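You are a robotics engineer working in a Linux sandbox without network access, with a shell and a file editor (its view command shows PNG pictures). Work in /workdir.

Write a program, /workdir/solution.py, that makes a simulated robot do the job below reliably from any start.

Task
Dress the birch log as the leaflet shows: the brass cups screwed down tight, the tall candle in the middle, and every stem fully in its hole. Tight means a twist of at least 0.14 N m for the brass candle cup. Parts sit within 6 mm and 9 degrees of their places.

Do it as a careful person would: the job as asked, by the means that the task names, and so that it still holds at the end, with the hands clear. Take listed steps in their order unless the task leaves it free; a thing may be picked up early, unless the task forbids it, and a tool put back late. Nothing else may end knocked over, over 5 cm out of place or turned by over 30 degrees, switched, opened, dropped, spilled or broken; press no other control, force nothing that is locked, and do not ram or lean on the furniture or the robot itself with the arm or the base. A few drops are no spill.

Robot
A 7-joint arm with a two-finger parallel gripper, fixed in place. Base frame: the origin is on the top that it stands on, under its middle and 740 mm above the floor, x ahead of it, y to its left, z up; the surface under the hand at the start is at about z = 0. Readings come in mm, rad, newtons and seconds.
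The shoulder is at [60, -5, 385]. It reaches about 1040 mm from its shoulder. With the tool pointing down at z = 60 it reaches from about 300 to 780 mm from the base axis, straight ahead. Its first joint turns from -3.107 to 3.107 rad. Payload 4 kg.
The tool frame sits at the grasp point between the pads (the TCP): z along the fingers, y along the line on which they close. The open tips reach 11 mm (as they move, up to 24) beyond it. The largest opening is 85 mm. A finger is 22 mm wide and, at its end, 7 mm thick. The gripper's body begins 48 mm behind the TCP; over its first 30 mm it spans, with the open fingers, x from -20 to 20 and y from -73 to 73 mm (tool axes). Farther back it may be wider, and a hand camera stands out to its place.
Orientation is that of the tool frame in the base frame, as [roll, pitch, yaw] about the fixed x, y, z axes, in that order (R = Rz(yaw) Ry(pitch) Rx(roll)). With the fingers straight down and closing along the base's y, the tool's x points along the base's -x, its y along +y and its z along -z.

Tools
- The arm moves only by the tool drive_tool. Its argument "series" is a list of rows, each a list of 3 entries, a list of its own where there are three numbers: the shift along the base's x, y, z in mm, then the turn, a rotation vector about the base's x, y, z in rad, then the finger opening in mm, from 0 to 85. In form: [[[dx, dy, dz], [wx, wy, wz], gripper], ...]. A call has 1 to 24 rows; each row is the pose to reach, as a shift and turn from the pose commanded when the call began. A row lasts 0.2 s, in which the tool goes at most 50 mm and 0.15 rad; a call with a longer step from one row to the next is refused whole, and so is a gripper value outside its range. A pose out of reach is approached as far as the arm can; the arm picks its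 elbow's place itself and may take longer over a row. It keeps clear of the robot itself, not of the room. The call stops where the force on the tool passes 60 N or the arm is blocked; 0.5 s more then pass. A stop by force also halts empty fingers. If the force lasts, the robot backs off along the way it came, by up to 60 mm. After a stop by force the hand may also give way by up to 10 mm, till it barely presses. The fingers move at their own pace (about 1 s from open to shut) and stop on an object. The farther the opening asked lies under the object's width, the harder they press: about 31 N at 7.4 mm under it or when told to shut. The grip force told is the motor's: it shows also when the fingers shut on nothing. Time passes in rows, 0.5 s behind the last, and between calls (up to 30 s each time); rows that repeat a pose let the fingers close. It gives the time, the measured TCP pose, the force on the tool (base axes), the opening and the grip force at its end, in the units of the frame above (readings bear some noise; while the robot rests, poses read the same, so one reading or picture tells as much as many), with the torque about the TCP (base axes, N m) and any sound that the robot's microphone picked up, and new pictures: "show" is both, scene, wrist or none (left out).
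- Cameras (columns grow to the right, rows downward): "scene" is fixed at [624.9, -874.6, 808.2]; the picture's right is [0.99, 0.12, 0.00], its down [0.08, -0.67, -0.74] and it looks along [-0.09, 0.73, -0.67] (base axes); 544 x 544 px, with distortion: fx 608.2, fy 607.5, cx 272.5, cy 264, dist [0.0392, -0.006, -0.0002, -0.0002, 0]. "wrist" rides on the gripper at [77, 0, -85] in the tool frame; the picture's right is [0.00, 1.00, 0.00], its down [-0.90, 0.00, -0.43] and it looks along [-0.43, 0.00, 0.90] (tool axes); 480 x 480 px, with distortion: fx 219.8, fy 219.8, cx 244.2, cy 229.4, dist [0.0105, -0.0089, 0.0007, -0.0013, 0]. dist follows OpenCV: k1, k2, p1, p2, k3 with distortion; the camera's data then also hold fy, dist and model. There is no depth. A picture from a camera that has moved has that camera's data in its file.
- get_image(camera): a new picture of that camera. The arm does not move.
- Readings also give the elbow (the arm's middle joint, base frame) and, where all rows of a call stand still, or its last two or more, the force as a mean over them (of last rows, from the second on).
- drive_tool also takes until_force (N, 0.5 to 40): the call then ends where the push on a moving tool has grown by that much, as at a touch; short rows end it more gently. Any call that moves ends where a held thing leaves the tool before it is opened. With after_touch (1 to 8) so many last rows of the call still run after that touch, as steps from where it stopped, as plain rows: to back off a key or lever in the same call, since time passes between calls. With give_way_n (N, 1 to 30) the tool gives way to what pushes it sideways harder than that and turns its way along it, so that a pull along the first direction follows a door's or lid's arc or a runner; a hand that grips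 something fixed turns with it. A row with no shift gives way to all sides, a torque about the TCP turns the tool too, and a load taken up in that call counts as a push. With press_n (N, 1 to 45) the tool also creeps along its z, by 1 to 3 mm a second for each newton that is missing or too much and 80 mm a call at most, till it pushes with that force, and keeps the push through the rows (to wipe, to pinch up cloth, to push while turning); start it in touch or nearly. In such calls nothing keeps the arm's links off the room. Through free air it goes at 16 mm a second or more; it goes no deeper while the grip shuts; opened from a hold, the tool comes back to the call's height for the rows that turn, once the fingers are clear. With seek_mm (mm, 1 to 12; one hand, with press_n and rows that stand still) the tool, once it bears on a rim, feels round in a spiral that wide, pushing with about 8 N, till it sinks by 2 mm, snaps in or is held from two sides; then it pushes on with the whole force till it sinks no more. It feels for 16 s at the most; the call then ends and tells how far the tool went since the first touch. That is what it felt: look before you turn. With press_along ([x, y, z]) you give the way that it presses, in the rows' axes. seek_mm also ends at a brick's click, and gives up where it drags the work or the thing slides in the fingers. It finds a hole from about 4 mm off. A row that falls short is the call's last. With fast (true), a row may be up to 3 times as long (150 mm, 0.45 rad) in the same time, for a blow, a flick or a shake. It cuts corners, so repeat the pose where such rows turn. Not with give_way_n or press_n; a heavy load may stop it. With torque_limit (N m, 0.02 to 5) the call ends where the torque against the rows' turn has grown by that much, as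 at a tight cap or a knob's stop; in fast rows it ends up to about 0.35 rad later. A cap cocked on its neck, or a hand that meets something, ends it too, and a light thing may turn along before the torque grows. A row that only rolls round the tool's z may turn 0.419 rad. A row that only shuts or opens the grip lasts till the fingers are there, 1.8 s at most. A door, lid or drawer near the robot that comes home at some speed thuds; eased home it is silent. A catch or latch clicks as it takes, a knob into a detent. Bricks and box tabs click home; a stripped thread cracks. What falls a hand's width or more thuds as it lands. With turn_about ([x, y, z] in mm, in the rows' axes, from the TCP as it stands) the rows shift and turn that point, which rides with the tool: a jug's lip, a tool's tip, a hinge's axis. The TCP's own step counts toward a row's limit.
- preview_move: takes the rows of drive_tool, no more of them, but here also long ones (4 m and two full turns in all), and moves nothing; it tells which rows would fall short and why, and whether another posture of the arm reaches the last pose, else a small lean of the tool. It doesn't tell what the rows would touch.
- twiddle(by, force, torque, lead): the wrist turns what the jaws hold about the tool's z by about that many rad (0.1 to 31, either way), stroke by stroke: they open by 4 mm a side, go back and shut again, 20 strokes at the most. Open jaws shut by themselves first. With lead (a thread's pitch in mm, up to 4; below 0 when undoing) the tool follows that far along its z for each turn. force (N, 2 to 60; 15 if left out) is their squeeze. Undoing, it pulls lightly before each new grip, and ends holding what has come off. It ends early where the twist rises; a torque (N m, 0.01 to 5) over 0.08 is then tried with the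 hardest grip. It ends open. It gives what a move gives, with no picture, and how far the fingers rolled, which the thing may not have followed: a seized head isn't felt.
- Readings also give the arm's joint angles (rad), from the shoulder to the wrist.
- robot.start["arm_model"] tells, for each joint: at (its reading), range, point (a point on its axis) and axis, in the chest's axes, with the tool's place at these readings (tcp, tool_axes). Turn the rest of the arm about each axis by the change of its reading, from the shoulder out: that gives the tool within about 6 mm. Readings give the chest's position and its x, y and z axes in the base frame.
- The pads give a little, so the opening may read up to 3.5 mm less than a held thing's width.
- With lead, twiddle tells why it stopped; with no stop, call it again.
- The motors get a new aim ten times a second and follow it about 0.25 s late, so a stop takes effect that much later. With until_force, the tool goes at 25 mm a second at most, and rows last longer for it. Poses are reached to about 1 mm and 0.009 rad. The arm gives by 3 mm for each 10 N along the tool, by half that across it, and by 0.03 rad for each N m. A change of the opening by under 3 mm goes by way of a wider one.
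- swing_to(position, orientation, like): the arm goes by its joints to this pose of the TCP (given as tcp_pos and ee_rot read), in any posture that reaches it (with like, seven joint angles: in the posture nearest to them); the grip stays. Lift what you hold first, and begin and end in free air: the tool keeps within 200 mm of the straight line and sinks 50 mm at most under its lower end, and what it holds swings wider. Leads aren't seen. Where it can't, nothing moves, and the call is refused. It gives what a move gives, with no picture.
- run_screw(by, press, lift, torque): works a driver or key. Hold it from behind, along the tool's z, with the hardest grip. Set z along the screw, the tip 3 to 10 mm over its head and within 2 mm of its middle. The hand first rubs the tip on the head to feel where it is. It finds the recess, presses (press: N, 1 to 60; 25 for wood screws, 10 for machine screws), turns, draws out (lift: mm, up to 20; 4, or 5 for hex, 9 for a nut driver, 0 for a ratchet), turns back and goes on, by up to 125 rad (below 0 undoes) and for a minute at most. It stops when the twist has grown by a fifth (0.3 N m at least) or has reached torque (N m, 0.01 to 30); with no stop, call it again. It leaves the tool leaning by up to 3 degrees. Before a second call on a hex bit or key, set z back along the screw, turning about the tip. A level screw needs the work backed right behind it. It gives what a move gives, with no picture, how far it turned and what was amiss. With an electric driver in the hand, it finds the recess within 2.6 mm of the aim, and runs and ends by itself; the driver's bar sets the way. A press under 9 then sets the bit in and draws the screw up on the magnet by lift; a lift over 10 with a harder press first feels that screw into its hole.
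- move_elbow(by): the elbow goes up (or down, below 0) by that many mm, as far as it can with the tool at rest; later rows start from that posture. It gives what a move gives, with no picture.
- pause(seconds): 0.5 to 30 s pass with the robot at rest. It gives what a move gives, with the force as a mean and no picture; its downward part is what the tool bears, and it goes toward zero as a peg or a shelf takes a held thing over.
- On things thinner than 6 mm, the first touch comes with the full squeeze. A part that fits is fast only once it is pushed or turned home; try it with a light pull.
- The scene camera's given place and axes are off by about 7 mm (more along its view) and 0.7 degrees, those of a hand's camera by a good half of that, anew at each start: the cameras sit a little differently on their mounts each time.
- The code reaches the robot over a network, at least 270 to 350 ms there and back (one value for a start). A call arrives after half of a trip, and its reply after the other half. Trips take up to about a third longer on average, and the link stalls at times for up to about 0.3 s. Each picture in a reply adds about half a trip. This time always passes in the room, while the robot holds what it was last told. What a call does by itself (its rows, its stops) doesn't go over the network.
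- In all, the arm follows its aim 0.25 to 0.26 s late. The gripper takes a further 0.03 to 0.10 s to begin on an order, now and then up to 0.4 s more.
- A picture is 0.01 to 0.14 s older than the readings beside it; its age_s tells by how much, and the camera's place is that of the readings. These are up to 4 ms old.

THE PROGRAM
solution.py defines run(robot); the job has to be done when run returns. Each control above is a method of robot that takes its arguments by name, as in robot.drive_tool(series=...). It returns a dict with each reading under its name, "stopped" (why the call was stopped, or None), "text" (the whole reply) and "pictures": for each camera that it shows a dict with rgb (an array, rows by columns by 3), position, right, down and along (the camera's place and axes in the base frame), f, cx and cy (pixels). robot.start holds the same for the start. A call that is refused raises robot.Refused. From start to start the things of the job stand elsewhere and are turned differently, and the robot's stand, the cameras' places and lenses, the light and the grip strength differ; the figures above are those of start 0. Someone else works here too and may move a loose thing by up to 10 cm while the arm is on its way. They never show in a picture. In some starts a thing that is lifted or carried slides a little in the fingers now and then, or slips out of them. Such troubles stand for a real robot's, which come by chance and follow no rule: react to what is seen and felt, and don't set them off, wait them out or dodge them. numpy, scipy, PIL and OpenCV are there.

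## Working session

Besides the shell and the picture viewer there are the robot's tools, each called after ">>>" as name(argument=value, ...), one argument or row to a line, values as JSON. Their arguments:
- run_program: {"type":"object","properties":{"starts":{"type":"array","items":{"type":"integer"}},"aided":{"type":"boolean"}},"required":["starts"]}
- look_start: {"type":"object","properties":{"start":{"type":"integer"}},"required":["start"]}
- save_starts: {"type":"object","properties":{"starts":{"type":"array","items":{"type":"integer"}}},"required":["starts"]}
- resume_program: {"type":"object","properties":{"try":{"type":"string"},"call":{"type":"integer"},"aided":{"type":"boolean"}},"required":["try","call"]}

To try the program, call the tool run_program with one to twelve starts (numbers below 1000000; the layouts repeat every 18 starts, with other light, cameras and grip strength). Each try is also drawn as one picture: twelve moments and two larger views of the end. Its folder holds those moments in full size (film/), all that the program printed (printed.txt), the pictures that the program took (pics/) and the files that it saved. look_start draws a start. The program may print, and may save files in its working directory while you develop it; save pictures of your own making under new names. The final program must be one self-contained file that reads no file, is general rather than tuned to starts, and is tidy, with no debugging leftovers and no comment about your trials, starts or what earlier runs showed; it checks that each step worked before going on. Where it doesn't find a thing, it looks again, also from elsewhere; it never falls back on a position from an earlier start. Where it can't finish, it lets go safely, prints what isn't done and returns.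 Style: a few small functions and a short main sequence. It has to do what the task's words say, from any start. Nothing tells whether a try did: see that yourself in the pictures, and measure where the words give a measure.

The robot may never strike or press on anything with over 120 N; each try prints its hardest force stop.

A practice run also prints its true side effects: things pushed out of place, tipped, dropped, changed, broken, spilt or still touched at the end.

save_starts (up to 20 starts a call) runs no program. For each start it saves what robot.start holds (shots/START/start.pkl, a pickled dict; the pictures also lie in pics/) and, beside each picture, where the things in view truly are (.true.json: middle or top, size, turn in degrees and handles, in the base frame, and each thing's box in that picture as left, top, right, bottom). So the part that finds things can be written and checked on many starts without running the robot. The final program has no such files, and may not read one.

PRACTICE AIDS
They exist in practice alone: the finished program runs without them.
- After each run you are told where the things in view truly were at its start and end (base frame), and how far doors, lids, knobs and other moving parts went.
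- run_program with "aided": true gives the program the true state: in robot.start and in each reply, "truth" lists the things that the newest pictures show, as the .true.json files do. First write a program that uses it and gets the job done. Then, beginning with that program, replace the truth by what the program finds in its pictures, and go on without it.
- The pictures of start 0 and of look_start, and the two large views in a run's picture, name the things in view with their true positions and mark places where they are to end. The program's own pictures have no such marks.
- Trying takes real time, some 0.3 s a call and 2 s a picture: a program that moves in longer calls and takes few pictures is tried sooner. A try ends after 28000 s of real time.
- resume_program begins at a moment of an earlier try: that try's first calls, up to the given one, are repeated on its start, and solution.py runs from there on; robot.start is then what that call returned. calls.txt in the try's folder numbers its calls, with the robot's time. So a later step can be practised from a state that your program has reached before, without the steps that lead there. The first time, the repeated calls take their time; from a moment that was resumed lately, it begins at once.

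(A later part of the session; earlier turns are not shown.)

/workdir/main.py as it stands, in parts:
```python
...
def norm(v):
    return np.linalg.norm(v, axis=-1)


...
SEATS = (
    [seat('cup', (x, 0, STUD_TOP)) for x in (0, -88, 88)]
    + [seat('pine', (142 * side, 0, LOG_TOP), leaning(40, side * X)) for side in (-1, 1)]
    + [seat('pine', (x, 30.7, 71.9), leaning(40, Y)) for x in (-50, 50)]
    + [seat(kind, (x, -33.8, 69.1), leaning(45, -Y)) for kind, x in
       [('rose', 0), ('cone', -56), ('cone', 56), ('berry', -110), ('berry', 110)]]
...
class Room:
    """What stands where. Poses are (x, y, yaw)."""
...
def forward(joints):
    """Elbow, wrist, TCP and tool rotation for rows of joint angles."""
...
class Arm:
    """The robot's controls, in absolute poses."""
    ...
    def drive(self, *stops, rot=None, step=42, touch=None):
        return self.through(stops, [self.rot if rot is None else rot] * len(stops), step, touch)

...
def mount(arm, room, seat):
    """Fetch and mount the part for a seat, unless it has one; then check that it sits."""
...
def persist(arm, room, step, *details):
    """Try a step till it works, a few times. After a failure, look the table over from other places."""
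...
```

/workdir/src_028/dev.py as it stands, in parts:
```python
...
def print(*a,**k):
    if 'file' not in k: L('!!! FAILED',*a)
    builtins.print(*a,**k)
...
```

```bash
cd /workdir && ls runs/029_start207 runs/029_start207/film && grep -n -i "refus" runs/029_start207/calls.txt | head -20; wc -l runs/029_start207/calls.txt; cat src/p3_robot.py
```

```text
runs/029_start207:
calls.txt
film
film.png
pics
printed.txt
solution.py

runs/029_start207/film:
00_0s.png
01_46s.png
02_112s.png
03_248s.png
04_459s.png
05_701s.png
06_1072s.png
07_1421s.png
08_1817s.png
09_2259s.png
10_2641s.png
11_3219s.png
1476 runs/029_start207/calls.txt


# ---------------------------------------------------------------- the robot

class Arm:
    """The robot's controls, in absolute poses."""

    def __init__(self, robot):
        self.robot, self.gap = robot, 85
        self.mount, self.gains = np.zeros(6), np.ones(3)    # the hand camera's calibration
        self.hold = None    # the part in the hand, in the tool frame
        self.taken = None   # the same, as it lay in the fingers when it was gripped
        self.note(robot.start)

    def note(self, reading):
        """Take in a reply. Tells why the call was stopped, if it was."""
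        self.reading, self.joints = reading, np.array(reading['joint angles'])
        self.position, self.rot = tool_pose(reading)
        if self.hold and reading['gripper_force'] < 0.4 and self.squeeze() < 0.25:
            kind, self.hold = self.hold.kind, None
            raise Failed(f'the {kind} slipped out of the fingers')
        return reading['stopped']

    def look(self):
        self.note({**self.reading, **self.robot.get_image(camera='wrist')})
        return View(self.reading, self.mount, self.gains)

    def corrected(self, views):
        return [View(view.reading, self.mount, self.gains) for view in views]

    def grip(self, gap):
        self.gap = float(gap)
        self.note(self.robot.drive_tool(series=[[[0, 0, 0], [0, 0, 0], self.gap]] * 2))

    def squeeze(self):
        return np.mean([self.robot.pause(seconds=0.5)['gripper_force'] for _ in range(3)])

    def clasp(self, hold):
        """Close the fingers on a part, on a brittle one by ever so little. Tells whether they hold it."""
        shape = hold.shape
        if not shape.brittle:
            self.grip(shape.width - 5.5)
            if self.reading['gripper_force'] < 13:
                self.grip(shape.width - 9)
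            return self.reading['gripper_force'] > 7
        gap, touched = hold.girth + 2 + 15 * abs(hold.axis[1]), False
        while gap > shape.width - 2.5:
            self.grip(gap + 6)
            self.grip(gap)
            force = self.squeeze() if self.reading['gripper_force'] > 0.15 else 0
            if force > 1.5:
                return True
            touched |= force > 0.3
            gap -= 0.05 if touched else 0.25
        return False

    def follow(self, positions, rots, touch=None):
        """Go through these poses, one to a row. With touch, stop at that force and tell whether it came."""
        guard = {'until_force': touch} if touch else {}
        for chunk in np.array_split(np.arange(len(positions)), (len(positions) + 23) // 24):
            rows = [[(positions[k] - self.position).tolist(),
                     Rotation.from_matrix(rots[k] @ self.rot.T).as_rotvec().tolist(), self.gap] for k in chunk]
            if self.note(self.robot.drive_tool(series=rows, **guard)):
                if not touch:
                    raise Failed('the arm was stopped on its way')
                return True
        return False

    def through(self, positions, rots, step=42, touch=None):
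        """Go through these poses in straight lines, step mm to a row at the most."""
        points, turns = [self.position], [self.rot]
        for position, rot in zip(positions, rots):
            spin = Rotation.from_matrix(rot @ turns[-1].T).as_rotvec()
            along = np.linspace(0, 1, int(max(norm(position - points[-1]) / step, norm(spin) / 0.135)) + 2)[1:]
            points.extend(points[-1] + np.outer(along, position - points[-1]))
            turns.extend(turn(spin, along) @ turns[-1])
        return self.follow(points[1:], turns[1:], touch)

    def drive(self, *stops, rot=None, step=42, touch=None):
        return self.through(stops, [self.rot if rot is None else rot] * len(stops), step, touch)

    def settle(self, position, rot, touch=None):
        """Go to a nearby pose as exactly as the arm can."""
        for _ in range(3):
            if self.drive(position, rot=rot, step=15, touch=touch):
                raise Failed('something is in the way')
            if norm(self.position - position) < 0.9:
                break

    def rise(self):
        if self.position[2] < 220:
            self.drive(np.r_[self.position[:2], 230])

    def travel(self, room, position, rot, joints):
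        """Go to a pose in free air."""
        self.rise()
        start, goal = polar(self.position, self.rot, self.joints), polar(position, rot, joints)
        positions, rots = route(room, start, goal, self.reading['finger_gap'], self.hold)
        self.through(positions[1:], rots[1:])
        sag = forward(joints)[0][2] - self.reading['elbow'][2]
        if sag > 50:
            self.note(self.robot.move_elbow(by=min(sag, 400)))

    def go_above(self, room, plan):
        self.travel(room, plan.top, plan.rot, plan.joints)


# ---------------------------------------------------------------- looking

def hover_at(arm, room, position, side, lean=0):
    """Take the hand to position, pointing down, with the camera on this side of it."""
    position = np.r_[position[:2] * max(1, 340 / norm(position[:2])), position[2]]
    side = unit(side * [1, 1, 0])
    rot = frame(-leaning(lean, -side), side)
    arm.travel(room, position, rot, best_posture(room, [position], rot)[1])


def hover_over(arm, room, seat, rot):
    hover_at(arm, room, np.r_[on_log(room.log, home_of(seat)).middle[:2], 290], rot @ CAMERA)


def sweep(arm, room, shift):
    """Pictures of the whole table, from places that are turned by shift degrees about the robot."""
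    arm.grip(85)
    inner = [(azimuth, 340, 0) for azimuth in range(-50, 116, 33)]
    outer = [(azimuth, 470, 27) for azimuth in range(95, -56, -25)]
    views = []
    for azimuth, radius, lean in inner + outer:
        position = turn(Z, np.radians(azimuth + shift)) @ [radius, 0, 345]
        hover_at(arm, room, position, position, lean)
        views.append(arm.look())
    return views


def discover(arm, room, views):
    """From the first pictures, find the light's colour, the log and the camera's mount. Returns them corrected."""
    arm.gains = white_balance(views)
    log = search_log(room, arm.corrected(views))[0]
    fits = [fit_log_holes(log + Z * half_turn, arm.mount, arm.corrected(views), (12, 6, 3, 2))
            for half_turn in (0, np.pi)]
    log, mount, seen = max(fits, key=lambda result: result[2])
    if seen < 12:
        raise Failed('the log is not in sight')
    room.log, arm.mount = log, mount
    return arm.corrected(views)


def survey(arm, room, shift=0):
    """Look the whole table over, and find the log and all parts that are not yet mounted."""
    views = sweep(arm, room, shift)
    if room.log is None:
        views = discover(arm, room, views)
    else:
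        locate_log(arm, room, views)
    read_table(views, room, [seat.kind for seat in SEATS if seat not in room.done])
    return views


def calibrate(arm, room):
    """Survey the table, then refine the camera's mount with close pictures of the log's holes."""
    views = survey(arm, room)
    for along, twist in ((-60, -1), (0, 0), (60, 1)):
        side = turn(Z, twist) @ unit(room.log * [1, 1, 0])
        hover_at(arm, room, placed(room.log, np.array([[along, 0, 175]]))[0] - 10 * side, side)
        views.append(arm.look())
    if fit_log_holes(room.log, arm.mount, views[-3:], (4, 2))[2] < 8:
        raise Failed('the log is not where it was')
    room.log, arm.mount, _ = fit_log_holes(room.log, arm.mount, views, (4, 2, 1.5))


def locate_log(arm, room, views):
    """Measure the log again if the pictures show enough of it, and search for it if it has gone."""
    held = [arm.hold.moved(arm.position, arm.rot)] if arm.hold else []
    log, contrast, most = fit_log(room.log, room, views, LOG_PLAY, held)
    if most < 60:
        return
    if contrast < 0.45 * most:
        results = (log, contrast, most), search_log(room, views, held, log)
        log, contrast, most = max(results, key=lambda result: result[1])
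    if contrast < 0.2 * most:
        raise Failed('the log is not where it was')
    if contrast > 0.45 * most:
        room.log = log


def look_round(arm, room, position, rot, spread):
    """Pictures from both sides of a pose, as far out as there is room, and then from the pose itself."""
    arm.drive(position, rot=rot)
    views = []
    for side in (1, -1):
        for stop in position + np.outer([side, 0.6 * side], spread * unit(rot[:, 1] * [1, 1, 0])):
            clear = hand_clearance(room, np.linspace(position, stop, 5)[1:], rot, arm.gap).min()
            if clear > 12 and best_posture(room, [position, stop], rot)[0] > 0.05:
                arm.drive(stop, rot=rot, step=30)
                views.append(arm.look())
                break
    arm.drive(position, rot=rot, step=30)
    return views + [arm.look()]


def measure_hold(arm, view):
    """Find how the part lies in the fingers.

    One picture tells little about depth, so a part that has clearly slid has to be gripped afresh.
    """
    taken = arm.taken.moved(arm.position, arm.rot)
    stem = bool(taken.shape.stem)
    tilt = (0.05, 0.015, 0.05) if stem else 0.015
    part = fit(taken, [view], (1, 1.5, 0.7), tilt, arm.rot, lambda *pose: np.square(pose[2]).sum(1), (2.0, 0.8))
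    other = fit(taken, [view], (5, 1.5, 4), (0.08, 0.2, 0.08), arm.rot, lambda *pose: norm(pose[2]), (3.0, 1.5, 0.8))
    slid = likeness(other, [view]) > likeness(part, [view]) + (0.22 if stem else 0.33)
    arm.hold = (other if slid and stem else part).seen_from(arm.position, arm.rot)
    if slid or likeness(part, [view]) < 0.2:
        raise Failed(f'the {part.kind} has slid in the fingers')


# ---------------------------------------------------------------- taking and leaving

def choose_grip(room, part, holds):
    """Score, hold and reach for a part, and a spot to move it to first if it cannot go straight in."""
    direct = (*direct_grip(room, part, holds), None)
    if direct[0] > 0:
        return direct
    score, *moving = moving_grip(room, part, holds)
    return (min(score, 1) - 3, *moving) if min(score, 1) - 3 > direct[0] else direct


def look_closely(arm, room, part, plan):
    """Measure a loose part from above. Returns the pictures."""
    arm.go_above(room, plan)
    views = look_round(arm, room, plan.top, plan.rot, 80)
    kept = fit_resting(part, views, room, 3)
    station = part.shape.middle if part.shape.stem else part.shape.profile[-1][0] / 2
    score, found = recognise(part.kind, kept.tip + station * kept.axis, views, room)
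    if score < likeness(kept, views) + 0.1:
        score, found = likeness(kept, views), kept
    if score < 0.45:
        raise Failed(f'the {part.kind} is not where it was')
    part.tip, part.axis, part.sunk = found.tip, found.axis, found.sunk
    return views


def grip_at(arm, hold, part, rot):
    """Bring the open fingers round a part and close them on it."""
    position, rot = aligned(hold, part, rot)
    hover, gap = position - BACK_OFF * rot[:, 2], arm.gap
    arm.drive(hover, rot=rot)
    arm.drive(position, rot=rot, step=3, touch=2.5)
    if 1.2 < norm(arm.position - position) < 5:
        arm.drive(position, rot=rot, step=1, touch=2.5)
    if norm(arm.position - position) > 5 or not arm.clasp(hold):
        arm.grip(gap)
        arm.drive(hover, step=12)
        raise Failed(f'the fingers did not get the {part.kind}')
    held = part.seen_from(arm.position, arm.rot)
    arm.hold = arm.taken = held.moved(-held.middle[1] * Y)


def take(arm, room, part, hold, plan, views):
    """Measure a loose part from close by, grip it and lift it."""
    arm.grip(plan.gap)
    arm.go_above(room, plan)
    views = views + look_round(arm, room, plan.position - BACK_OFF * plan.rot[:, 2], plan.rot, 55)
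    found = fit_resting(part, views[-4:], room, 2)
    if likeness(found, views[-1:]) < 0.35:
        raise Failed(f'the {part.kind} is not where it was')
    room.misses.append(plan)
    grip_at(arm, hold, found, plan.rot)
    room.misses.pop()
    room.loose.remove(part)
    lifted = arm.position + Z * (36 if found.axis[2] > 0.9 else 12)
    arm.drive(lifted, step=6)
    arm.drive(lifted - BACK_OFF * arm.rot[:, 2], plan.top, step=25)
    if part.kind == 'cup' and hold.axis[2] < -0.99 and arm.reading['finger_gap'] > part.shape.width + 4:
        arm.hold = Part('cup', arm.hold.tip + part.shape.profile[-1][0] * arm.hold.axis, -arm.hold.axis)
        raise Failed('the fingers are on the flange of the cup, so it is upside down')


def let_go(arm, gap):
    """Open the fingers and draw them back."""
    arm.hold = None
    arm.grip(gap)
    arm.drive(arm.position - BACK_OFF * arm.rot[:, 2], step=12)


def set_down(arm, room, spot=None):
    """Leave what the hand holds on free table, at spot or wherever there is room."""
    shape = arm.hold.shape
    tilts = [*shape.rests, 90, 60, 120, 35] if shape.stem else [0, *shape.rests, 60, 125]
    spots = [spot] * bool(spot) + [other for tilt in tilts for other in resting_spots(room, arm.hold.kind, tilt)]
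    plans = (reach_to_leave(room, arm.hold, other) for other in spots)
    plan = next((plan for plan in plans if plan.score > -5), None)
    if plan is None:
        raise Failed(f'there is no room to put the {arm.hold.kind} down')
    arm.go_above(room, plan)
    arm.drive(plan.position + 25 * Z, rot=plan.rot)
    arm.drive(plan.position - (8 if shape.stem else 25) * Z, rot=plan.rot, step=1.2, touch=1.5)
    room.loose.append(arm.hold.moved(arm.position, arm.rot))
    let_go(arm, plan.gap)


def make_room(arm, room, part):
    """Move a close neighbour of a part to free table, if it has one that can be gripped."""
    for other in room.loose:
        if other is not part and norm(other.middle - part.middle) < 110:
            seat = next(seat for seat in SEATS if seat.kind == other.kind and seat not in room.done)
            score, hold, plan, spot = moving_grip(room, other, mounting_holds(room, seat))
            if score > HOPELESS:
                take(arm, room, other, hold, plan, look_closely(arm, room, other, plan))
                return set_down(arm, room, spot)


def fetch(arm, room, seat):
    """Get a part for this seat into the hand, with a grip by which it can be mounted."""
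    holds = mounting_holds(room, seat)
    parts = [part for part in room.loose if part.kind == seat.kind]
    if not parts:
        raise Failed(f'no loose {seat.kind} is in sight')
    score, part = max(((direct_grip(room, part, holds)[0], part) for part in parts), key=lambda option: option[0])
    if score < -5:
        part = max(parts, key=lambda part: choose_grip(room, part, holds)[0])
    for _ in range(4):
        score, hold, plan, spot = choose_grip(room, part, holds)
        if score > HOPELESS:
            views = look_closely(arm, room, part, plan)
            score, hold, plan, spot = choose_grip(room, part, holds)
        if score <= HOPELESS:
            make_room(arm, room, part)
            break
        take(arm, room, part, hold, plan, views)
        if spot is None:
            return
        set_down(arm, room, spot)
        part = room.loose[-1]
    raise Failed(f'there is no good way to grip the {seat.kind}')


# ---------------------------------------------------------------- mounting

def take_bearings(arm, room):
    view = arm.look()
    locate_log(arm, room, [view])
    measure_hold(arm, view)


def plan_mounting(arm, room, seat):
    plan = reach_to_mount(room, arm.hold, seat)
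    if plan.score < HOPELESS:
        raise Failed(f'the {seat.kind} cannot be mounted as it is held')
    return plan


def bring_to(arm, room, seat):
    """Carry the held part to just before its seat, and measure both on the way. Returns the plan."""
    hover_over(arm, room, seat, plan_mounting(arm, room, seat).rot)
    take_bearings(arm, room)
    plan = plan_mounting(arm, room, seat)
    arm.go_above(room, plan)
    eye, below_tip = plan.rot @ CAMERA, plan.rot @ arm.hold.tip - 10 * Z
    lookouts = [stop for stop in np.linspace(plan.top, plan.hover, 9)
                if in_sight(room.mounted(), stop + eye, stop + below_tip[None])]
    arm.drive(lookouts[-1] if lookouts else plan.top, rot=plan.rot, step=30)
    take_bearings(arm, room)
    arm.drive(plan.hover, rot=plan.rot, step=20)
    return plan


def advance(arm, mouth, depth, force):
    """Line the held part up with a mouth and feel it in by depth. Tells how deep it went."""
    position, rot = aligned(arm.hold, mouth, arm.rot)
    arm.settle(position + 6 * mouth.axis, rot, 3)
    arm.drive(position - depth * mouth.axis, rot=rot, step=1, touch=force)
    return (position - arm.position) @ mouth.axis


def press_home(arm, axis, way):
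    """Push the held part on against this axis till it goes no farther, by way at most. Tells how far it went."""
    start, rot = arm.position, arm.rot
    for _ in range(4):
        before = arm.position
        if not arm.drive(start - way * axis, rot=rot, step=1, touch=3.5) or norm(arm.position - before) < 1:
            break
    return (start - arm.position) @ axis


def push_in(arm, mouth):
    """Put the held stem or candle into its hole. Tells whether it met the bottom where that should be.

    The light grip on a brittle part lets it slide there instead.
    """
    shape, full = mouth.shape, depth_of(mouth)
    depth = advance(arm, mouth, 9, 1.3 if shape.brittle else 2.5)
    if depth > (7 if shape.brittle else 3):
        depth += press_home(arm, mouth.axis, full + 6 - depth)
    if full - (3.5 if shape.stem else 6) < depth < full + (9 if shape.brittle else 4):
        return True
    arm.drive(arm.position + (depth + 25) * mouth.axis, step=4)
    return False


def screw_on(arm, stud):
    """Set the held cup on its stud and screw it down tight. Tells whether it found the stud."""
    if arm.hold.axis[2] > -np.cos(np.radians(8)):
        raise Failed('the cup lies askew in the fingers')
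    arm.hold = Part('cup', arm.hold.middle + stud.shape.middle * Z, -Z)
    if not 1 < advance(arm, stud, 12, 3) < 7.8:
        arm.drive(arm.position + 30 * Z, step=6)
        return False
    arm.hold = None
    for _ in range(6):
        stop = arm.note(arm.robot.twiddle(by=8, force=20, torque=0.2, lead=1.25))
        arm.gap = arm.reading['finger_gap']
        if stop:
            break
        if norm((stud.tip - arm.position)[:2]) > 1:
            arm.drive(np.r_[stud.tip[:2], arm.position[2]], step=1, touch=4)
    if 'torque asked' not in str(stop):
        let_go(arm, 55)
        raise Failed('the cup does not get tight')
    return True


def put_in(arm, room, seat):
    """Mount the held part. After a miss, measure anew and aim a little aside. Returns the plan."""
    for aside in (0 * X, X, -X, Y, -Y):
        plan, mouth = bring_to(arm, room, seat), on_log(room.log, seat)
        mouth = mouth.moved(frame(mouth.axis, arm.rot[:, 0]) @ aside * (2.5 if seat.shape.stem else 1.4))
        if (screw_on if seat.kind == 'cup' else push_in)(arm, mouth):
            return plan
    raise Failed(f'the {seat.kind} does not go into its place')


def seated(room, seat, views):
    """The part in a seat as the pictures show it, how far it stands out and how well it shows."""
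    home = on_log(room.log, home_of(seat))
    home.sunk = True
    part = fit(home, views, (1, 1, 5), 0.02, frame(home.axis, X),
               lambda *pose: np.square(pose[2]).sum(1) / 3, (2.0, 0.9))
    return part, (part.tip - home.tip) @ home.axis, likeness(part, views)


def grip_mounted(arm, room, seat, part):
    """Grip a part that sits badly in its seat. Returns the opening that there is room for."""
    hold = max(mounting_holds(room, seat), key=lambda option: option[1])[0]
    plan = reach_to_mount(room, hold, seat)
    if plan.score < -5:
        raise Failed(f'the {seat.kind} sits badly, and there is no room to grip it')
    arm.grip(plan.gap)
    arm.go_above(room, plan)
    grip_at(arm, hold, part, plan.rot)
    return plan.gap


def inspect(arm, room, seat):
    """Look at a mounted part from above. Push it home if it stands out, and draw a leaning candle out."""
    hover_over(arm, room, seat, arm.rot)
    views = look_round(arm, room, arm.position, arm.rot, 70)
    locate_log(arm, room, views)
    part, out, score = seated(room, seat, views)
    if 'candle' in seat.kind:
        leaner = fit_leaning(on_log(room.log, seat), views)
        if likeness(leaner, views) > max(score + 0.15, 0.7):
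            grip_mounted(arm, room, seat, leaner)
            room.done.remove(seat)
            arm.drive(arm.position + 40 * leaner.axis, step=4)
            raise Failed(f'the {seat.kind} leans in its cup')
    if score < 0.25:
        room.done.remove(seat)
        raise Failed(f'the {seat.kind} is not in its place')
    if out > 7.5 and seat.kind != 'cup':
        gap = grip_mounted(arm, room, seat, part)
        press_home(arm, part.axis, out + 4)
        let_go(arm, gap)


def mount(arm, room, seat):
    """Fetch and mount the part for a seat, unless it has one; then check that it sits."""
    if seat not in room.done:
        fetch(arm, room, seat)
        let_go(arm, max(put_in(arm, room, seat).gap, arm.gap))
        room.done.append(seat)
    inspect(arm, room, seat)


def free_hand(arm, room):
    """Leave on the table what the hand still holds, and rise."""
    if arm.hold:
        if arm.position[2] < 220:
            arm.drive(arm.position + 40 * (arm.rot @ arm.hold.axis), step=8)
        set_down(arm, room)
    arm.rise()


def persist(arm, room, step, *details):
    """Try a step till it works, a few times. After a failure, look the table over from other places."""
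    for shift in (None, 0, 12, -12, 6, -6, 9, -9, 3, -3):
        try:
            free_hand(arm, room)
            if shift is not None:
                survey(arm, room, shift)
            return step(arm, room, *details)
        except (Failed, arm.robot.Refused) as trouble:
            print(f'{arm.reading["t"]:.0f} s: {trouble}.')
    raise Failed('a step keeps failing')


def give_up(arm, room):
    """Let go safely and tell what is left to do."""
    with suppress(Failed, arm.robot.Refused):
        free_hand(arm, room)
    print('The job is not finished.')
    for seat in SEATS:
        if seat not in room.done:
            print(f'Not done: the {seat.kind} at {seat.tip[0]:.0f} mm from the middle of the log.')


def run(robot):
    arm, room = Arm(robot), Room()
    try:
        arm.drive(np.r_[arm.position[:2], max(arm.position[2], 350)])
        persist(arm, room, calibrate)
        for seat in SEATS:
            persist(arm, room, mount, seat)
        for seat in SEATS:      # check that each part still sits, and mend it if not
            persist(arm, room, mount, seat)
        print('The log is dressed.')
    except Failed:
        give_up(arm, room)
```

View /workdir/runs/029_start207/film.png

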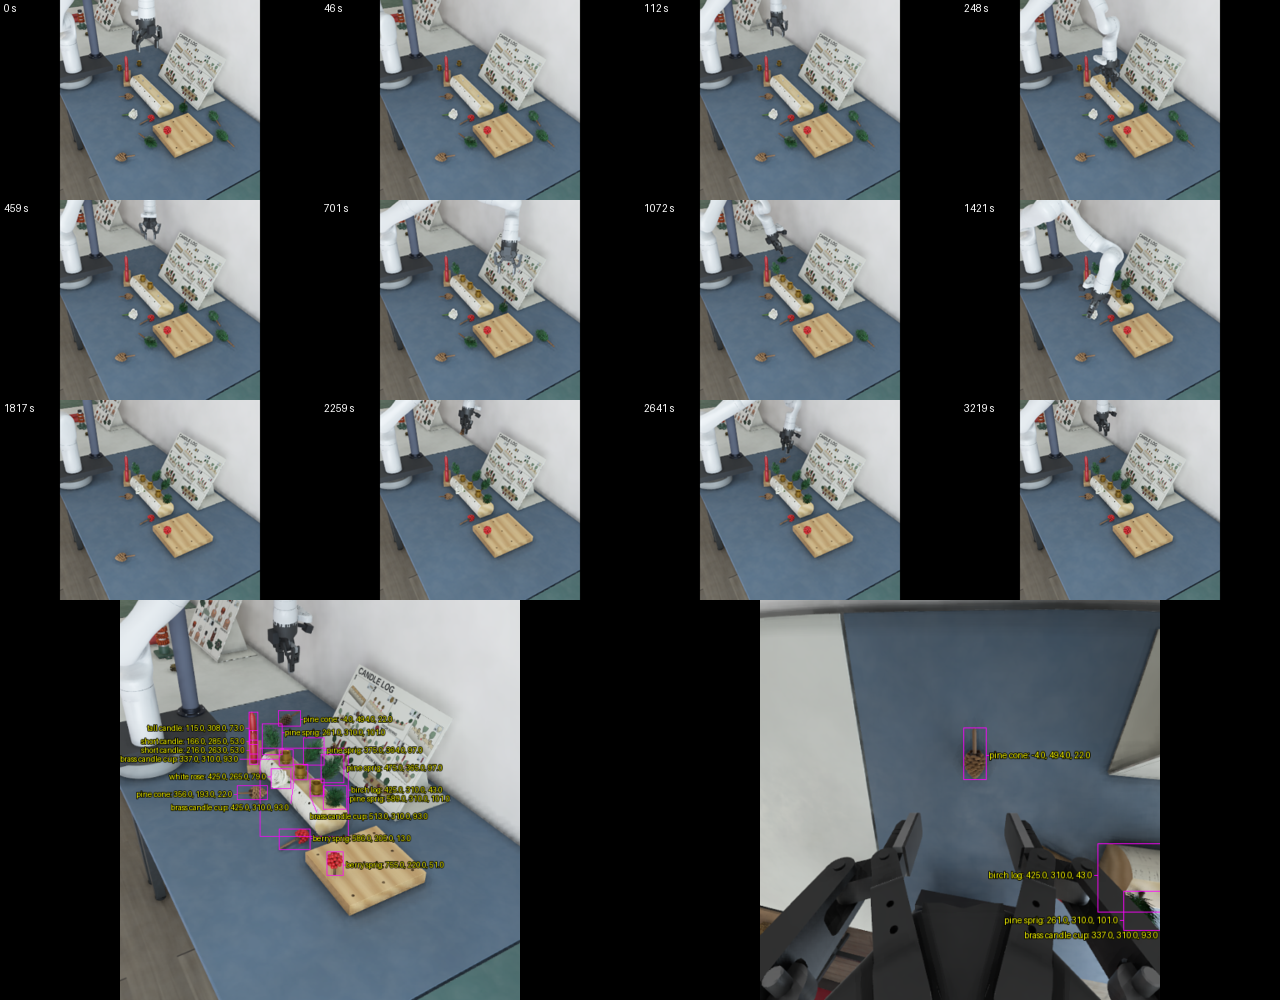

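```bash
cd /workdir && head -5 runs/029_start207/calls.txt | cut -c1-250; awk '{ if ($2+0>1470 && $2+0<1530 || $3+0>1470 && $3+0<1530) print }' runs/029_start207/calls.txt | cut -c1-260 | head -60
```

```text
1 0.9 s drive_tool
2 2.1 s drive_tool
3 7.1 s drive_tool
4 12.1 s drive_tool
5 12.4 s get_image
598 1471.0 s drive_tool
599 1473.2 s drive_tool
600 1474.4 s move_elbow
601 1475.4 s drive_tool
602 1476.7 s drive_tool
603 1477.0 s get_image
604 1479.6 s drive_tool
605 1479.9 s get_image
606 1481.5 s drive_tool
607 1481.8 s get_image
608 1486.2 s drive_tool
609 1487.3 s move_elbow
610 1488.3 s drive_tool
611 1489.3 s drive_tool
612 1489.7 s get_image
613 1490.9 s drive_tool
614 1491.2 s get_image
615 1492.4 s drive_tool
616 1492.7 s get_image
617 1495.7 s drive_tool
618 1496.7 s drive_tool
619 1497.9 s move_elbow
620 1498.9 s drive_tool
621 1499.9 s drive_tool
622 1500.2 s get_image
623 1501.4 s drive_tool
624 1501.7 s get_image
625 1503.0 s drive_tool
626 1503.3 s get_image
627 1505.2 s drive_tool
628 1506.4 s drive_tool
629 1508.4 s drive_tool
630 1512.6 s drive_tool
631 1515.8 s move_elbow
632 1516.0 s get_image
633 1518.5 s drive_tool
634 1518.8 s get_image
635 1521.2 s drive_tool
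636 1521.6 s get_image
637 1524.0 s drive_tool
638 1524.3 s get_image
639 1526.7 s drive_tool
640 1527.1 s get_image
641 1529.5 s drive_tool
642 1529.8 s get_image
```

```bash
cd /workdir && cat src/p2_planner.py
```

```text
# ---------------------------------------------------------------- the arm's postures

SHOULDER, UPPER_ARM, FOREARM, HAND = np.array([60, 0, 384.8]), 420.8, 314.4, 309.5
JOINT_AXES = np.array([Z, Y, -Z, Y, -Z, Y, -Z])
JOINT_LIMITS = np.array([3.05, 2.2, 3.05, 2.57, 3.05, 2.04, 3.05])
SWIVELS = np.radians(np.repeat(np.arange(-60, 61, 10), 2))


def forward(joints):
    """Elbow, wrist, TCP and tool rotation for rows of joint angles."""
    rot, points = np.eye(3), [SHOULDER]
    for k, length in enumerate([0, UPPER_ARM, 0, FOREARM, 0, HAND, 0]):
        rot = rot @ turn(JOINT_AXES[k], joints[..., k])
        points += [points[-1] + length * rot[..., 2]] if length else []
    return *points[1:], rot @ turn(Z, np.pi)


def postures(position, rot):
    """Joint angles for a tool pose, one row for each elbow swivel and wrist bend, and their ease."""
    wrist = position - HAND * rot[:, 2] - SHOULDER
    span, towards = min(norm(wrist), UPPER_ARM + FOREARM - 0.01), unit(wrist)
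    bend = np.arccos(np.clip((span ** 2 - UPPER_ARM ** 2 - FOREARM ** 2) / (2 * UPPER_ARM * FOREARM), -1, 1))
    rise = np.arctan2(FOREARM * np.sin(bend), UPPER_ARM + FOREARM * np.cos(bend))
    aside = np.stack([np.cos(SWIVELS), np.sin(SWIVELS)], -1) @ frame(towards, Z).T[:2]
    elbow = np.cos(rise) * towards + np.sin(rise) * aside
    ahead, flip = np.sign(elbow[:, :2] @ wrist[:2]), np.resize([1, -1], len(SWIVELS))
    q1, q2 = np.arctan2(ahead * elbow[:, 1], ahead * elbow[:, 0]), ahead * np.arccos(elbow[:, 2])
    upper = turn(Z, q1) @ turn(Y, q2)
    forearm = np.einsum('nij,ni->nj', upper, wrist - UPPER_ARM * elbow)
    q3 = -np.arctan2(forearm[:, 1], forearm[:, 0])
    rest = (upper @ turn(-Z, q3) @ turn(Y, bend)).transpose(0, 2, 1) @ rot @ turn(Z, np.pi)
    joints = np.stack([q1, q2, q3, np.full_like(q1, bend), -np.arctan2(flip * rest[:, 1, 2], flip * rest[:, 0, 2]),
                       flip * np.arccos(rest[:, 2, 2].clip(-1, 1)),
                       -np.arctan2(flip * rest[:, 2, 1], -flip * rest[:, 2, 0])], -1)
    ease = np.minimum((JOINT_LIMITS - abs(joints)).min(1), np.minimum(0.1 + abs(joints[:, 5]), bend - 0.2))
    ease -= abs(joints[:, 4]) > np.where(flip > 0, 2.2, 0.95)
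    return joints, np.minimum(ease, 0.4) - 0.1 * abs(SWIVELS) - 0.02 * abs(joints[:, [2, 4, 6]]).sum(1) * (ease > 0.2)


def arm_clearance(room, joints):
    elbow, wrist, _, _ = forward(joints)
    along = np.linspace(0, 1, 5)[:, None, None]
    points = np.concatenate([elbow + along * (wrist - elbow), elbow + 0.5 * along * (SHOULDER - elbow)])
    return room.fixed_distance(points).min(0) - 48


def best_posture(room, positions, rot):
    """The easiest way to hold rot at all these positions: its ease and the joints at the last one."""
    joints, ease = map(np.array, zip(*[postures(position, rot) for position in positions]))
    ease = ease.min(0) - (abs(np.diff(joints, axis=0)).max((0, 2), initial=0) > 1.2)
    clear = np.min([arm_clearance(room, rows) for rows in joints], 0)
    ease -= 0.005 * np.maximum(45 - clear, 0) + (clear < 10)
    return ease.max(), joints[-1, ease.argmax()]


# ---------------------------------------------------------------- keeping clear

def hand_points(gap):
    """Points on the hand in the tool frame, and the room that each of them needs."""
    blocks = finger_blocks(gap).reshape(-1, 2, 2, 2, 3)
    three = np.array([[1, 0], [0.5, 0.5], [0, 1]])
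    fingers = np.unique(np.einsum('ai,cj,nibjd->nabcd', three, three, blocks).reshape(-1, 3).round(1), axis=0)
    body = ([(0, 0, z, 42) for z in range(-115, -320, -28)]
            + [(x, 0, -98, 22) for x in (45, 65, 83)] + [(-42, y, z, 20) for y in (-10, 10) for z in (-92, -110)]
            + [(x, y, -149, 20) for x in (40, 64) for y in (-32, 0, 32)])
    body = np.array(body, float)
    return np.r_[fingers, body[:, :3]], np.r_[4 * ramp(-fingers[:, 2], 15, 50), body[:, 3]]


def hand_clearance(room, positions, rots, gap, but=None, hold=None):
    """How far the hand, and what it holds, stays from everything in each of these poses."""
    points, radii = hand_points(gap)
    if hold:
        stations, sizes = np.r_[[(0, STEM_RADIUS)], hold.shape.bulk].T
        points, radii = np.r_[points, hold.tip + np.outer(stations, hold.axis)], np.r_[radii, sizes]
    points = positions[..., None, :] + points @ np.swapaxes(rots, -1, -2)
    return (room.distance(points, but, floor=-3) - radii).min(-1)


def polar(position, rot, joints):
    """A tool pose as azimuth, radius, height, lean (3) and roll, with the roll wound as the joints are."""
    offset = position - SHOULDER
    azimuth = np.arctan2(offset[1], offset[0])
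    rot = turn(Z, -azimuth) @ rot
    lean = unit(np.cross(-Z, rot[:, 2])) * np.arccos(np.clip(-rot[2, 2], -1, 1))
    rest = (turn(lean, 1) @ frame(-Z, X)).T @ rot
    wound = -joints[6] - joints[4] * np.cos(joints[5])
    roll = wound + (np.arctan2(rest[1, 0], rest[0, 0]) - wound + np.pi) % (2 * np.pi) - np.pi
    return np.r_[azimuth, norm(offset[:2]), offset[2], lean, roll]


def route(room, start, goal, gap, hold):
    """Tool poses from start to goal, as polar gives them. The path bows up and inward as far as needed."""
    count = int(max(abs(goal - start) * [(start[1] + goal[1]) / 70, 1 / 35, 1 / 35, 9, 9, 9, 8])) + 3
    along = np.linspace(0, 1, count)[:, None]
    line, bow, routes = start + along * (goal - start), np.sqrt(np.sin(np.pi * along).clip(0)), []
    inward = ([0, 420, 0, 0, 0, 0, 0] - line) * [0, 1, 0, 0.5, 0.5, 0.5, 0]
    for rise, pull in ((0, 0), (50, 0), (50, 0.5), (100, 0.5), (100, 1), (160, 1)):
        path = line + bow * (pull * inward + [0, 0, rise, 0, 0, 0, 0])
        around = turn(Z, path[:, 0])
        positions = SHOULDER + path[:, 1:2] * around[:, :, 0] + path[:, 2:3] * Z
        rots = around @ Rotation.from_rotvec(path[:, 3:6]).as_matrix() @ frame(-Z, X) @ turn(Z, path[:, 6])
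        span = norm(positions - HAND * rots[:, :, 2] - SHOULDER)
        clear = np.minimum.reduce([hand_clearance(room, positions, rots, gap, hold=hold), span - 215, 765 - span])
        routes.append((clear.min(), positions, rots))
        if clear.min() > min(40, clear[0] - 3, clear[-1] - 3):
            return positions, rots
    return max(routes, key=lambda option: option[0])[1:]


# ---------------------------------------------------------------- choosing grips

BACK_OFF, ABOVE = 65, 130
HOPELESS = -15      # the score of a grip that is not worth trying
ROLLS = np.radians(np.arange(0, 360, 10))


@dataclass
class Reach:
    """A tool pose to work at, with the way there from above."""
    score: float
    position: np.ndarray = None
    rot: np.ndarray = None
    gap: float = 0
    hover: np.ndarray = None
    top: np.ndarray = None
    joints: np.ndarray = None


def make_hold(kind, angle, bite, skew=0):
    """A part in the tool frame. At angle 0 it points along the fingers, at 90 towards the camera.

    A cup is held by its barrel from the top, and by its flange from any other side.
    """
    shape, angle, skew = SHAPES[kind], np.radians(angle), np.radians(skew)
    axis = -np.array([np.sin(angle) * np.cos(skew), np.sin(skew), np.cos(angle) * np.cos(skew)])
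    station = FLANGE if kind == 'cup' and angle else shape.middle
    return Part(kind, (finger_reach(shape.width) - bite) * Z - station * axis, axis)


def aligned(hold, target, rot):
    """The tool pose nearest to rot that brings the held part to target."""
    axis = rot @ hold.axis
    swing = np.cross(axis, target.axis)
    rot = turn(unit(swing), np.arctan2(norm(swing), axis @ target.axis)) @ rot
    return target.tip - rot @ hold.tip, rot


def reach(room, hold, target, gaps, but=None, entry=None):
    """The best way to have the hand where hold coincides with target.

    gaps are the openings to choose from, the widest first. The hand comes and goes along its
    fingers; with entry, it comes that way with the part.
    """
    rots = frame(target.axis, Z) @ turn(Z, ROLLS) @ frame(hold.axis, Z).T
    rots = rots[rots[:, 2, 2] < -0.35]
    if not len(rots):
        return Reach(-99)
    positions, back = target.tip - rots @ hold.tip, -rots[:, :, 2]
    comfort = 5 * (back[:, 2] - 1) - 4 * abs(rots[:, 2, 1]) * (entry is None)
    for miss in room.misses:
        alike = (abs((rots * miss.rot).sum(1)) > 0.95).all(1) & (norm(positions - miss.position) < 15)
        comfort -= 5 * alike
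    shut = hand_clearance(room, positions, rots, hold.shape.width, but)
    best = Reach(-99)
    for k in np.argsort(-np.minimum(shut, 8) - comfort):
        if min(shut[k], 8) + comfort[k] < best.score or shut[k] < -6:
            break
        position, rot = positions[k], rots[k]
        hover = position + (BACK_OFF * back[k] if entry is None else entry)
        top = np.r_[hover[:2], max(hover[2] + 0.6 * ABOVE, 290 if entry is not None else 230)]
        way = np.r_[np.linspace(position, position + BACK_OFF * back[k], 5), np.linspace(position, hover, 3),
                    np.linspace(hover, top, 5)]
        ease, joints = best_posture(room, [position, hover, top], rot)
        for narrower, gap in enumerate(gaps if ease > 0.05 else []):
            clear = min(hand_clearance(room, way, rot, gap, but).min(), shut[k], 8)
            score = clear + 2 * min(clear - 3, 0) + comfort[k] + 12 * (ease - 0.4) - 1.2 * narrower
            if score > best.score:
                best = Reach(score, position, rot, gap, hover, top, joints)
            if clear >= 7:
                break
    return best


def reach_to_take(room, hold, part, but=None):
    return reach(room, hold, part, [min(hold.girth + spare, 85) for spare in (24, 15, 9)], but or part)


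def reach_to_mount(room, hold, seat):
    home = on_log(room.log, home_of(seat))
    gaps = [hold.shape.width + spare for spare in (12, 7, 4)]
    return reach(room, hold, home, gaps, seat, (depth_of(seat) + 25) * home.axis)


def reach_to_leave(room, hold, spot, but=None):
    return reach(room, hold, spot, [min(hold.girth + 24, 85)], but, 50 * Z)


def mounting_holds(room, seat):
    """The holds that suit a seat, with the merit of each."""
    angles = [0] if seat.kind == 'cup' else [30, 40, 50, 60, 70] if seat.shape.stem else [0, 20, 40, 60]
    bites = [9] if seat.kind == 'cup' else [11, 7] if seat.shape.stem else [11, 2]
    holds = [(make_hold(seat.kind, angle, bite), 0.3 * (bite - 11) - 0.06 * max(angle - 45 * bool(seat.shape.stem), 0))
             for angle in angles for bite in bites]
    return [(hold, merit + min(reach_to_mount(room, hold, seat).score - 2, 3)) for hold, merit in holds]


def toppled(part):
    return part.kind == 'cup' and part.axis[2] < 0.9


def direct_grip(room, part, holds, but=None):
    """The best grip on a part by which it can be mounted: its score, the hold and the reach."""
    if toppled(part):
        return -99, None, None
    best = max(merit for _, merit in holds)
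    options = [(hold, merit - best, reach_to_take(room, hold, part, but)) for hold, merit in holds if merit > best - 12]
    return max(((take.score + merit, hold, take) for hold, merit, take in options), key=lambda option: option[0])


def resting_spots(room, kind, tilt, but=None):
    """Poses with this tilt in which a part could be left on free table, the roomiest places first."""
    cells = GROUND[::4, ::4][room.table_margin(GROUND[::4, ::4]) > 130]
    merit = np.minimum(room.distance(cells + 25 * Z, but, floor=-999), 120) - 0.2 * abs(norm(cells) - 500)
    height = max(0, *SHAPES[kind].bulk @ [-np.cos(np.radians(tilt)), np.sin(np.radians(tilt))])
    for _ in range(5):
        centre = cells[merit.argmax()]
        merit = np.where(norm(cells - centre) < 70, -999, merit)
        for yaw in np.radians([0, 45, -45, 90, -90, 135, -135, 180] if tilt else [0]):
            axis = leaning(tilt, turn(Z, yaw) @ unit(-centre))
            yield Part(kind, (centre - 0.7 * SHAPES[kind].middle * axis) * [1, 1, 0] + height * Z, axis)


def all_grips(room, part):
    """Grips on a part from all sides, the best first: score, hold and reach. Skewed ones are a last resort."""
    grips = []
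    for skew in (0, 25, -25, 50, -50) if part.shape.stem else (0,):
        for angle in np.arange(-150, 181, 15):
            for bite in (11, 6, 2) if part.kind != 'cup' else (6, 4):
                hold = make_hold(part.kind, angle, bite, skew)
                take = reach_to_take(room, hold, part)
                grips.append((take.score + 0.4 * (bite - 11) - 0.1 * abs(skew) - (angle < 0), hold, take))
                if take.score > 3 or take.rot is None:
                    break
        if skew <= 0 and max(option[0] for option in grips) > 0:
            break
    return sorted(grips, key=lambda option: -option[0])


def tilts_to_leave(part):
    """The tilts at which a part may be put down, the best first. A cup that leans a little rights itself."""
    if part.kind == 'cup':
        return [0, 18, min(part.shape.rests)]
    if not part.shape.stem:
        return [0] if part.sunk else [*part.shape.rests]
    return [*part.shape.rests] + [np.degrees(np.arccos(part.axis[2]))] * bool(part.axis[2] < 0)


def moving_grip(room, part, holds):
    """A grip by which a part can be moved to where it is easy to take: score, hold, reach, spot."""
    grips, best = all_grips(room, part), (-99, None, None, None)
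    for tilt in tilts_to_leave(part):
        takes = [grip for grip in grips if abs(np.degrees(np.arccos(-grip[1].axis[2])) - tilt) < 65][:10]
        for spot in resting_spots(room, part.kind, tilt, part):
            later = -1 if toppled(spot) else direct_grip(room, spot, holds, part)[0]
            for score, hold, take in takes:
                if min(score, later) > best[0] + 0.5:
                    total = min(score, later, reach_to_leave(room, hold, spot, part).score + 2)
                    best = max(best, (total, hold, take, spot), key=lambda option: option[0])
            if best[0] > min(grips[0][0] - 1, 2):
                return best
    return best
```

```bash
cd /workdir && cat src/dev.py && cat build.py && grep -n "SEATS" -A14 src/p0_shapes.py | sed -n 1,40p; ls runs/029_start207/pics | sed -n '1,4p'; ls runs/029_start207/pics | wc -l; awk '$2>1600 && $2<1625 || $2>2020 && $2<2042 || $2>2252 && $2<2274' runs/029_start207/calls.txt | tr '\n' ';'
```

```text
# ================= development logging =================
import pickle, time, traceback, functools
_F=open('log.txt','w'); _S={'arm':None,'truth':[],'n':0,'pics':[],'calls':0}
_N={'brass candle cup':'cup','short candle':'short candle','tall candle':'tall candle','pine cone':'cone','berry sprig':'berry','white rose':'rose','pine sprig':'pine','birch log':'log'}
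def L(*a):
    arm=_S['arm']; print('%4d c%d p%d'%(arm.reading['t'] if arm else 0,_S['calls'],len(_S['pics'])),*a,file=_F,flush=True)
import builtins
def print(*a,**k):
    if 'file' not in k: L('!!! FAILED',*a)
    builtins.print(*a,**k)
def r1(v): return str(np.round(v,1).tolist()).replace(' ','')
def _err(part,rot=None):
    T=[t for t in _S['truth'] if _N.get(t['name'])==part.kind]
    if not T: return 'no truth'
    t=min(T,key=lambda t:norm(np.array(t['centre'])-part.middle)); Ln=t['size'][2]; e=part.tip+part.axis*Ln/2-t['centre']
    dt=np.degrees(np.arccos(np.clip(part.axis[2],-1,1)))-t['tilt']; dy=(np.degrees(np.arctan2(part.axis[1],part.axis[0]))-t['yaw']+270)%360-180
    return 'e%s tilt%d%+.0f yaw%+.0f'%(r1(e if rot is None else rot.T@e),t['tilt'],dt,dy if t['tilt']>15 else 0)
def _logerr(log):
    T=[t for t in _S['truth'] if t['name']=='birch log']
    return r1(log[:2]-T[0]['centre'][:2])+' %.1f'%((np.degrees(log[2])-T[0]['yaw']+180)%360-180) if T else r1(log*[1,1,57.3])
def _hold(h): return 'mid%s ang%.0f skew%.0f'%(r1(h.middle),np.degrees(np.arctan2(-h.axis[0],-h.axis[2])),np.degrees(np.arcsin(h.axis[1])))
class _Robot:
    def __init__(s,r): s.r=r; s.start=r.start; s.Refused=r.Refused
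    def __getattr__(s,n):
        def f(**k):
            try: o=getattr(s.r,n)(**k); _S['calls']+=1
            except s.Refused as e: L('   REFUSED',n,e,str(k)[:200] if n!='swing_to' else r1(k['position'])+str(np.round(k['like'],2))); raise
            if o.get('t',0)>4600: raise RuntimeError('dev cap')
            if o.get('truth') and o.get('pictures'): _S['truth']=o['truth']
            if 'wrist' in (o.get('pictures') or {}):
                a=_S['arm']; _S['pics'].append(1); room=_S.get('room')
                w=o['pictures']['wrist']; rd={**a.reading,**o,'text':'','pictures':{'wrist':{**w,'rgb':cv2.imencode('.png',w['rgb'])[1].tobytes()}}}
                with open('p%03d.pkl'%len(_S['pics']),'wb') as fh: pickle.dump(dict(reading=rd,mount=a.mount,gains=a.gains,hold=a.hold and dict(vars(a.hold)),log=room and room.log),fh)
            if o.get('heard'): L('    HEARD',o['heard'])
            if n=='move_elbow': L('    elbow',int(k['by']),o['elbow'][2]-_S['arm'].reading['elbow'][2])
            if o.get('stopped') or n=='twiddle': L('   ',n,'stop:',str(o['stopped'])[:70],'F',o.get('force'),'z',o['tcp_pos'][2],'gap',o['finger_gap'],[(k,v) for k,v in o.items() if 'roll' in k])
            return o
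        return f
def _wrap(name,after):
    f=globals()[name]
    @functools.wraps(f)
    def g(*a,**k):
        r=f(*a,**k)
        try: m=after(r,*a,**k); m is not None and L(name,m)
        except Exception as e: L(name,'logfail',repr(e))
        return r
    globals()[name]=g
def _dump(room,name):
    d=dict(vars(room)); d['loose']=[(p.kind,p.tip,p.axis) for p in room.loose]; d['done']=[SEATS.index(s) for s in room.done]; d['mount']=_S['arm'].mount; pickle.dump(d,open(name,'wb'))
def _sv(r,arm,room,*a):
    _S['room']=room; _S['n']+=1; _dump(room,'room%d.pkl'%_S['n']); return ' '.join('%s%.2f'%(p.kind[:2],likeness(p,r)) for p in room.loose)+' table %s %s'%(r1(room.table_half),np.round(arm.gains,2))+' n=%d'%len(room.loose)
_wrap('survey',_sv)
_wrap('calibrate',lambda r,arm,room:r1(arm.mount*[1,1,1,57,57,57])+' log '+_logerr(room.log))
_wrap('measure_hold',lambda r,arm,view:'%.2f %s %s'%(likeness(arm.hold.moved(arm.position,arm.rot),[view]),_hold(arm.hold),_err(arm.hold.moved(arm.position,arm.rot),arm.rot)))
_wrap('choose_grip',lambda r,room,part,holds:'%s %s %.1f %s gap%s lean%s %s'%(part.kind,r1(part.middle),r[0],r[1] and _hold(r[1]),r[2] and r[2].gap,r[2] and r[2].rot is not None and int(np.degrees(np.arccos(-r[2].rot[2,2]))),'MOVE' if r[3] else ''))
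_wrap('look_closely',lambda r,arm,room,part,plan:'%.2f %s'%(likeness(part,r),_err(part)))
_wrap('aligned',lambda r,hold,target,rot:('target '+_err(target)) if _S['arm'].hold is None else None)
_wrap('take',lambda r,arm,*a:_hold(arm.hold))
_wrap('set_down',lambda r,arm,room,*a:r1(room.loose[-1].middle))
_wrap('bring_to',lambda r,arm,room,seat:'score %.1f gap %.0f lean %.0f yz %.2f'%(r.score,r.gap,np.degrees(np.arccos(-r.rot[2,2])),r.rot[2,1]))
_wrap('fit_log',lambda r,log,room,views,slack,held=():'%s q %.2f n %d'%(_logerr(r[0]),r[1]/max(r[2],1),r[2]))
_wrap('advance',lambda r,arm,*a:'depth %.1f'%r)
_wrap('press_home',lambda r,arm,axis,way:'%.1f of %.1f'%(r,way))
_cl=Arm.clasp
def _clasp(arm,shape):
    r=_cl(arm,shape); L('clasp',r,'asked %.1f gap %.1f F %.1f'%(arm.gap,arm.reading['finger_gap'],arm.reading['gripper_force'])); return r
Arm.clasp=_clasp
def _seated(r,room,seat,views):
    home=on_log(room.log,home_of(seat)); T=[t for t in _S['truth'] if _N.get(t['name'])==seat.kind]
    m='%s seat%d fit out %.1f like %.2f'%(seat.kind,SEATS.index(seat),r[1],r[2])
    if T:
        t=min(T,key=lambda t:norm(np.array(t['centre'])-home.middle)); e=frame(home.axis,Z if home.axis[2]<.99 else X).T@(t['centre']-home.tip-home.axis*t['size'][2]/2); m+=' TRUE up/side/out %s tilt %d'%(r1(e),t['tilt'])
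    return m+' ======'
_wrap('seated',_seated)
_ArmInit=Arm.__init__
def _ai(self,robot): _S['arm']=None; _ArmInit(self,robot); _S['arm']=self
Arm.__init__=_ai
_run=run
def run(robot):
    try: _run(_Robot(robot))
    except Exception: L(traceback.format_exc()); print(traceback.format_exc()[-90:])
    L('end')
import glob,sys
main=''.join(open(f).read() for f in sorted(glob.glob('/workdir/src/p*.py')))
open('/workdir/main.py','w').write(main)
if len(sys.argv)>1:
    open('/workdir/solution.py','w').write(main+''.join('\n\n'+open(f'/workdir/src/{n}.py').read() for n in sys.argv[1:] if n!='final'))
143:SEATS = (
144-    [seat('cup', (x, 0, STUD_TOP)) for x in (0, -88, 88)]
145-    + [seat('pine', (142 * side, 0, LOG_TOP), leaning(40, side * X)) for side in (-1, 1)]
146-    + [seat('pine', (x, 30.7, 71.9), leaning(40, Y)) for x in (-50, 50)]
147-    + [seat(kind, (x, -33.8, 69.1), leaning(45, -Y)) for kind, x in
148-       [('rose', 0), ('cone', -56), ('cone', 56), ('berry', -110), ('berry', 110)]]
149-    + [seat(kind, (x, 0, CUP_SEAT + 34)) for kind, x in
150-       [('tall candle', 0), ('short candle', -88), ('short candle', 88)]])
151:HOLES = [s for s in SEATS if s.shape.stem]
152-
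153-
154-def depth_of(seat):
155-    return HOLE_DEPTH if seat.shape.stem else STUD_TOP - CUP_SEAT if seat.kind == 'cup' else SOCKET_DEPTH
156-
157-
158-def home_of(seat):
159-    """A part that sits fully home in its seat."""
160-    return seat.moved(-depth_of(seat) * seat.axis)
161-
162-
163-def on_log(log, part):
164-    return part.moved(log * [1, 1, 0], turn(Z, log[2]))
165-
000_scene.json
000_scene.png
000_wrist.json
000_wrist.png
648
666 1607.3 s drive_tool;667 1608.3 s drive_tool;668 1609.5 s move_elbow;669 1610.6 s drive_tool;670 1611.6 s drive_tool;671 1612.0 s get_image;672 1613.2 s drive_tool;673 1613.5 s get_image;674 1614.7 s drive_tool;675 1615.0 s get_image;676 1617.1 s drive_tool;677 1620.2 s drive_tool;678 1621.4 s drive_tool;679 1622.7 s drive_tool;680 1624.4 s drive_tool;864 2020.5 s drive_tool;865 2021.9 s drive_tool;866 2023.3 s drive_tool;867 2024.8 s drive_tool;868 2026.2 s drive_tool;869 2027.6 s drive_tool;870 2028.8 s drive_tool;871 2030.1 s pause;872 2031.4 s pause;873 2032.8 s pause;874 2034.2 s drive_tool;875 2036.0 s drive_tool;876 2037.1 s drive_tool;877 2038.2 s drive_tool;878 2040.3 s drive_tool;879 2041.6 s drive_tool;983 2252.8 s pause;984 2254.1 s pause;985 2255.4 s pause;986 2256.8 s drive_tool;987 2259.4 s drive_tool;988 2262.5 s drive_tool;989 2263.6 s move_elbow;990 2264.6 s drive_tool;991 2267.9 s drive_tool;992 2268.9 s drive_tool;993 2270.0 s drive_tool;994 2273.2 s drive_tool;
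```

View /workdir/runs/029_start207/film/07_1421s.png

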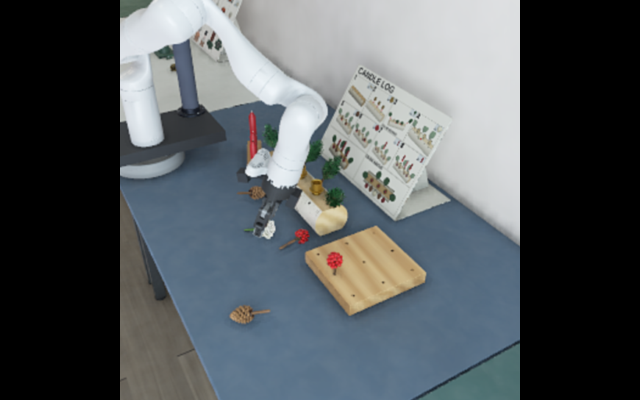

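```bash
cd /workdir && cat > src/diag.py <<'EOF'
_ft=Arm.follow
def _follow(self,positions,rots,touch=None):
    try: return _ft(self,positions,rots,touch)
    finally:
        e=norm(self.position-positions[-1]); a=norm(Rotation.from_matrix(rots[-1]@self.rot.T).as_rotvec())
        if (e>4 or a>0.03) and not self.reading['stopped']: L('SHORT n',len(positions),'%.1f mm %.2f rad'%(e,a),r1(self.position),r1(positions[-1]),np.round(self.joints,2),self.reading['text'][:400].replace('\n',' | '))
Arm.follow=_follow
_ga=Arm.go_above
def _goa(self,room,plan):
    _ga(self,room,plan); L('above',np.round(self.joints,2),'plan',np.round(plan.joints,2),'elbow',self.reading['elbow'],r1(forward(plan.joints)[0]))
Arm.go_above=_goa
def _run(robot):
    builtins.print(robot.start['text']); builtins.print(robot.start['joint angles'],robot.start['stopped'],list(robot.start))
    arm, room = Arm(robot), Room()
    arm.gap=arm.reading['finger_gap']
    arm.drive(arm.position-40*arm.rot[:,2],step=12)
    arm.drive(np.r_[arm.position[:2], max(arm.position[2], 350)])
    room.done=SEATS[:8]
    persist(arm, room, calibrate)
    try: mount(arm,room,SEATS[8])
    except (Failed, robot.Refused) as e: print(e)
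EOF
python3 build.py dev diag
```

```text
(no output)
```

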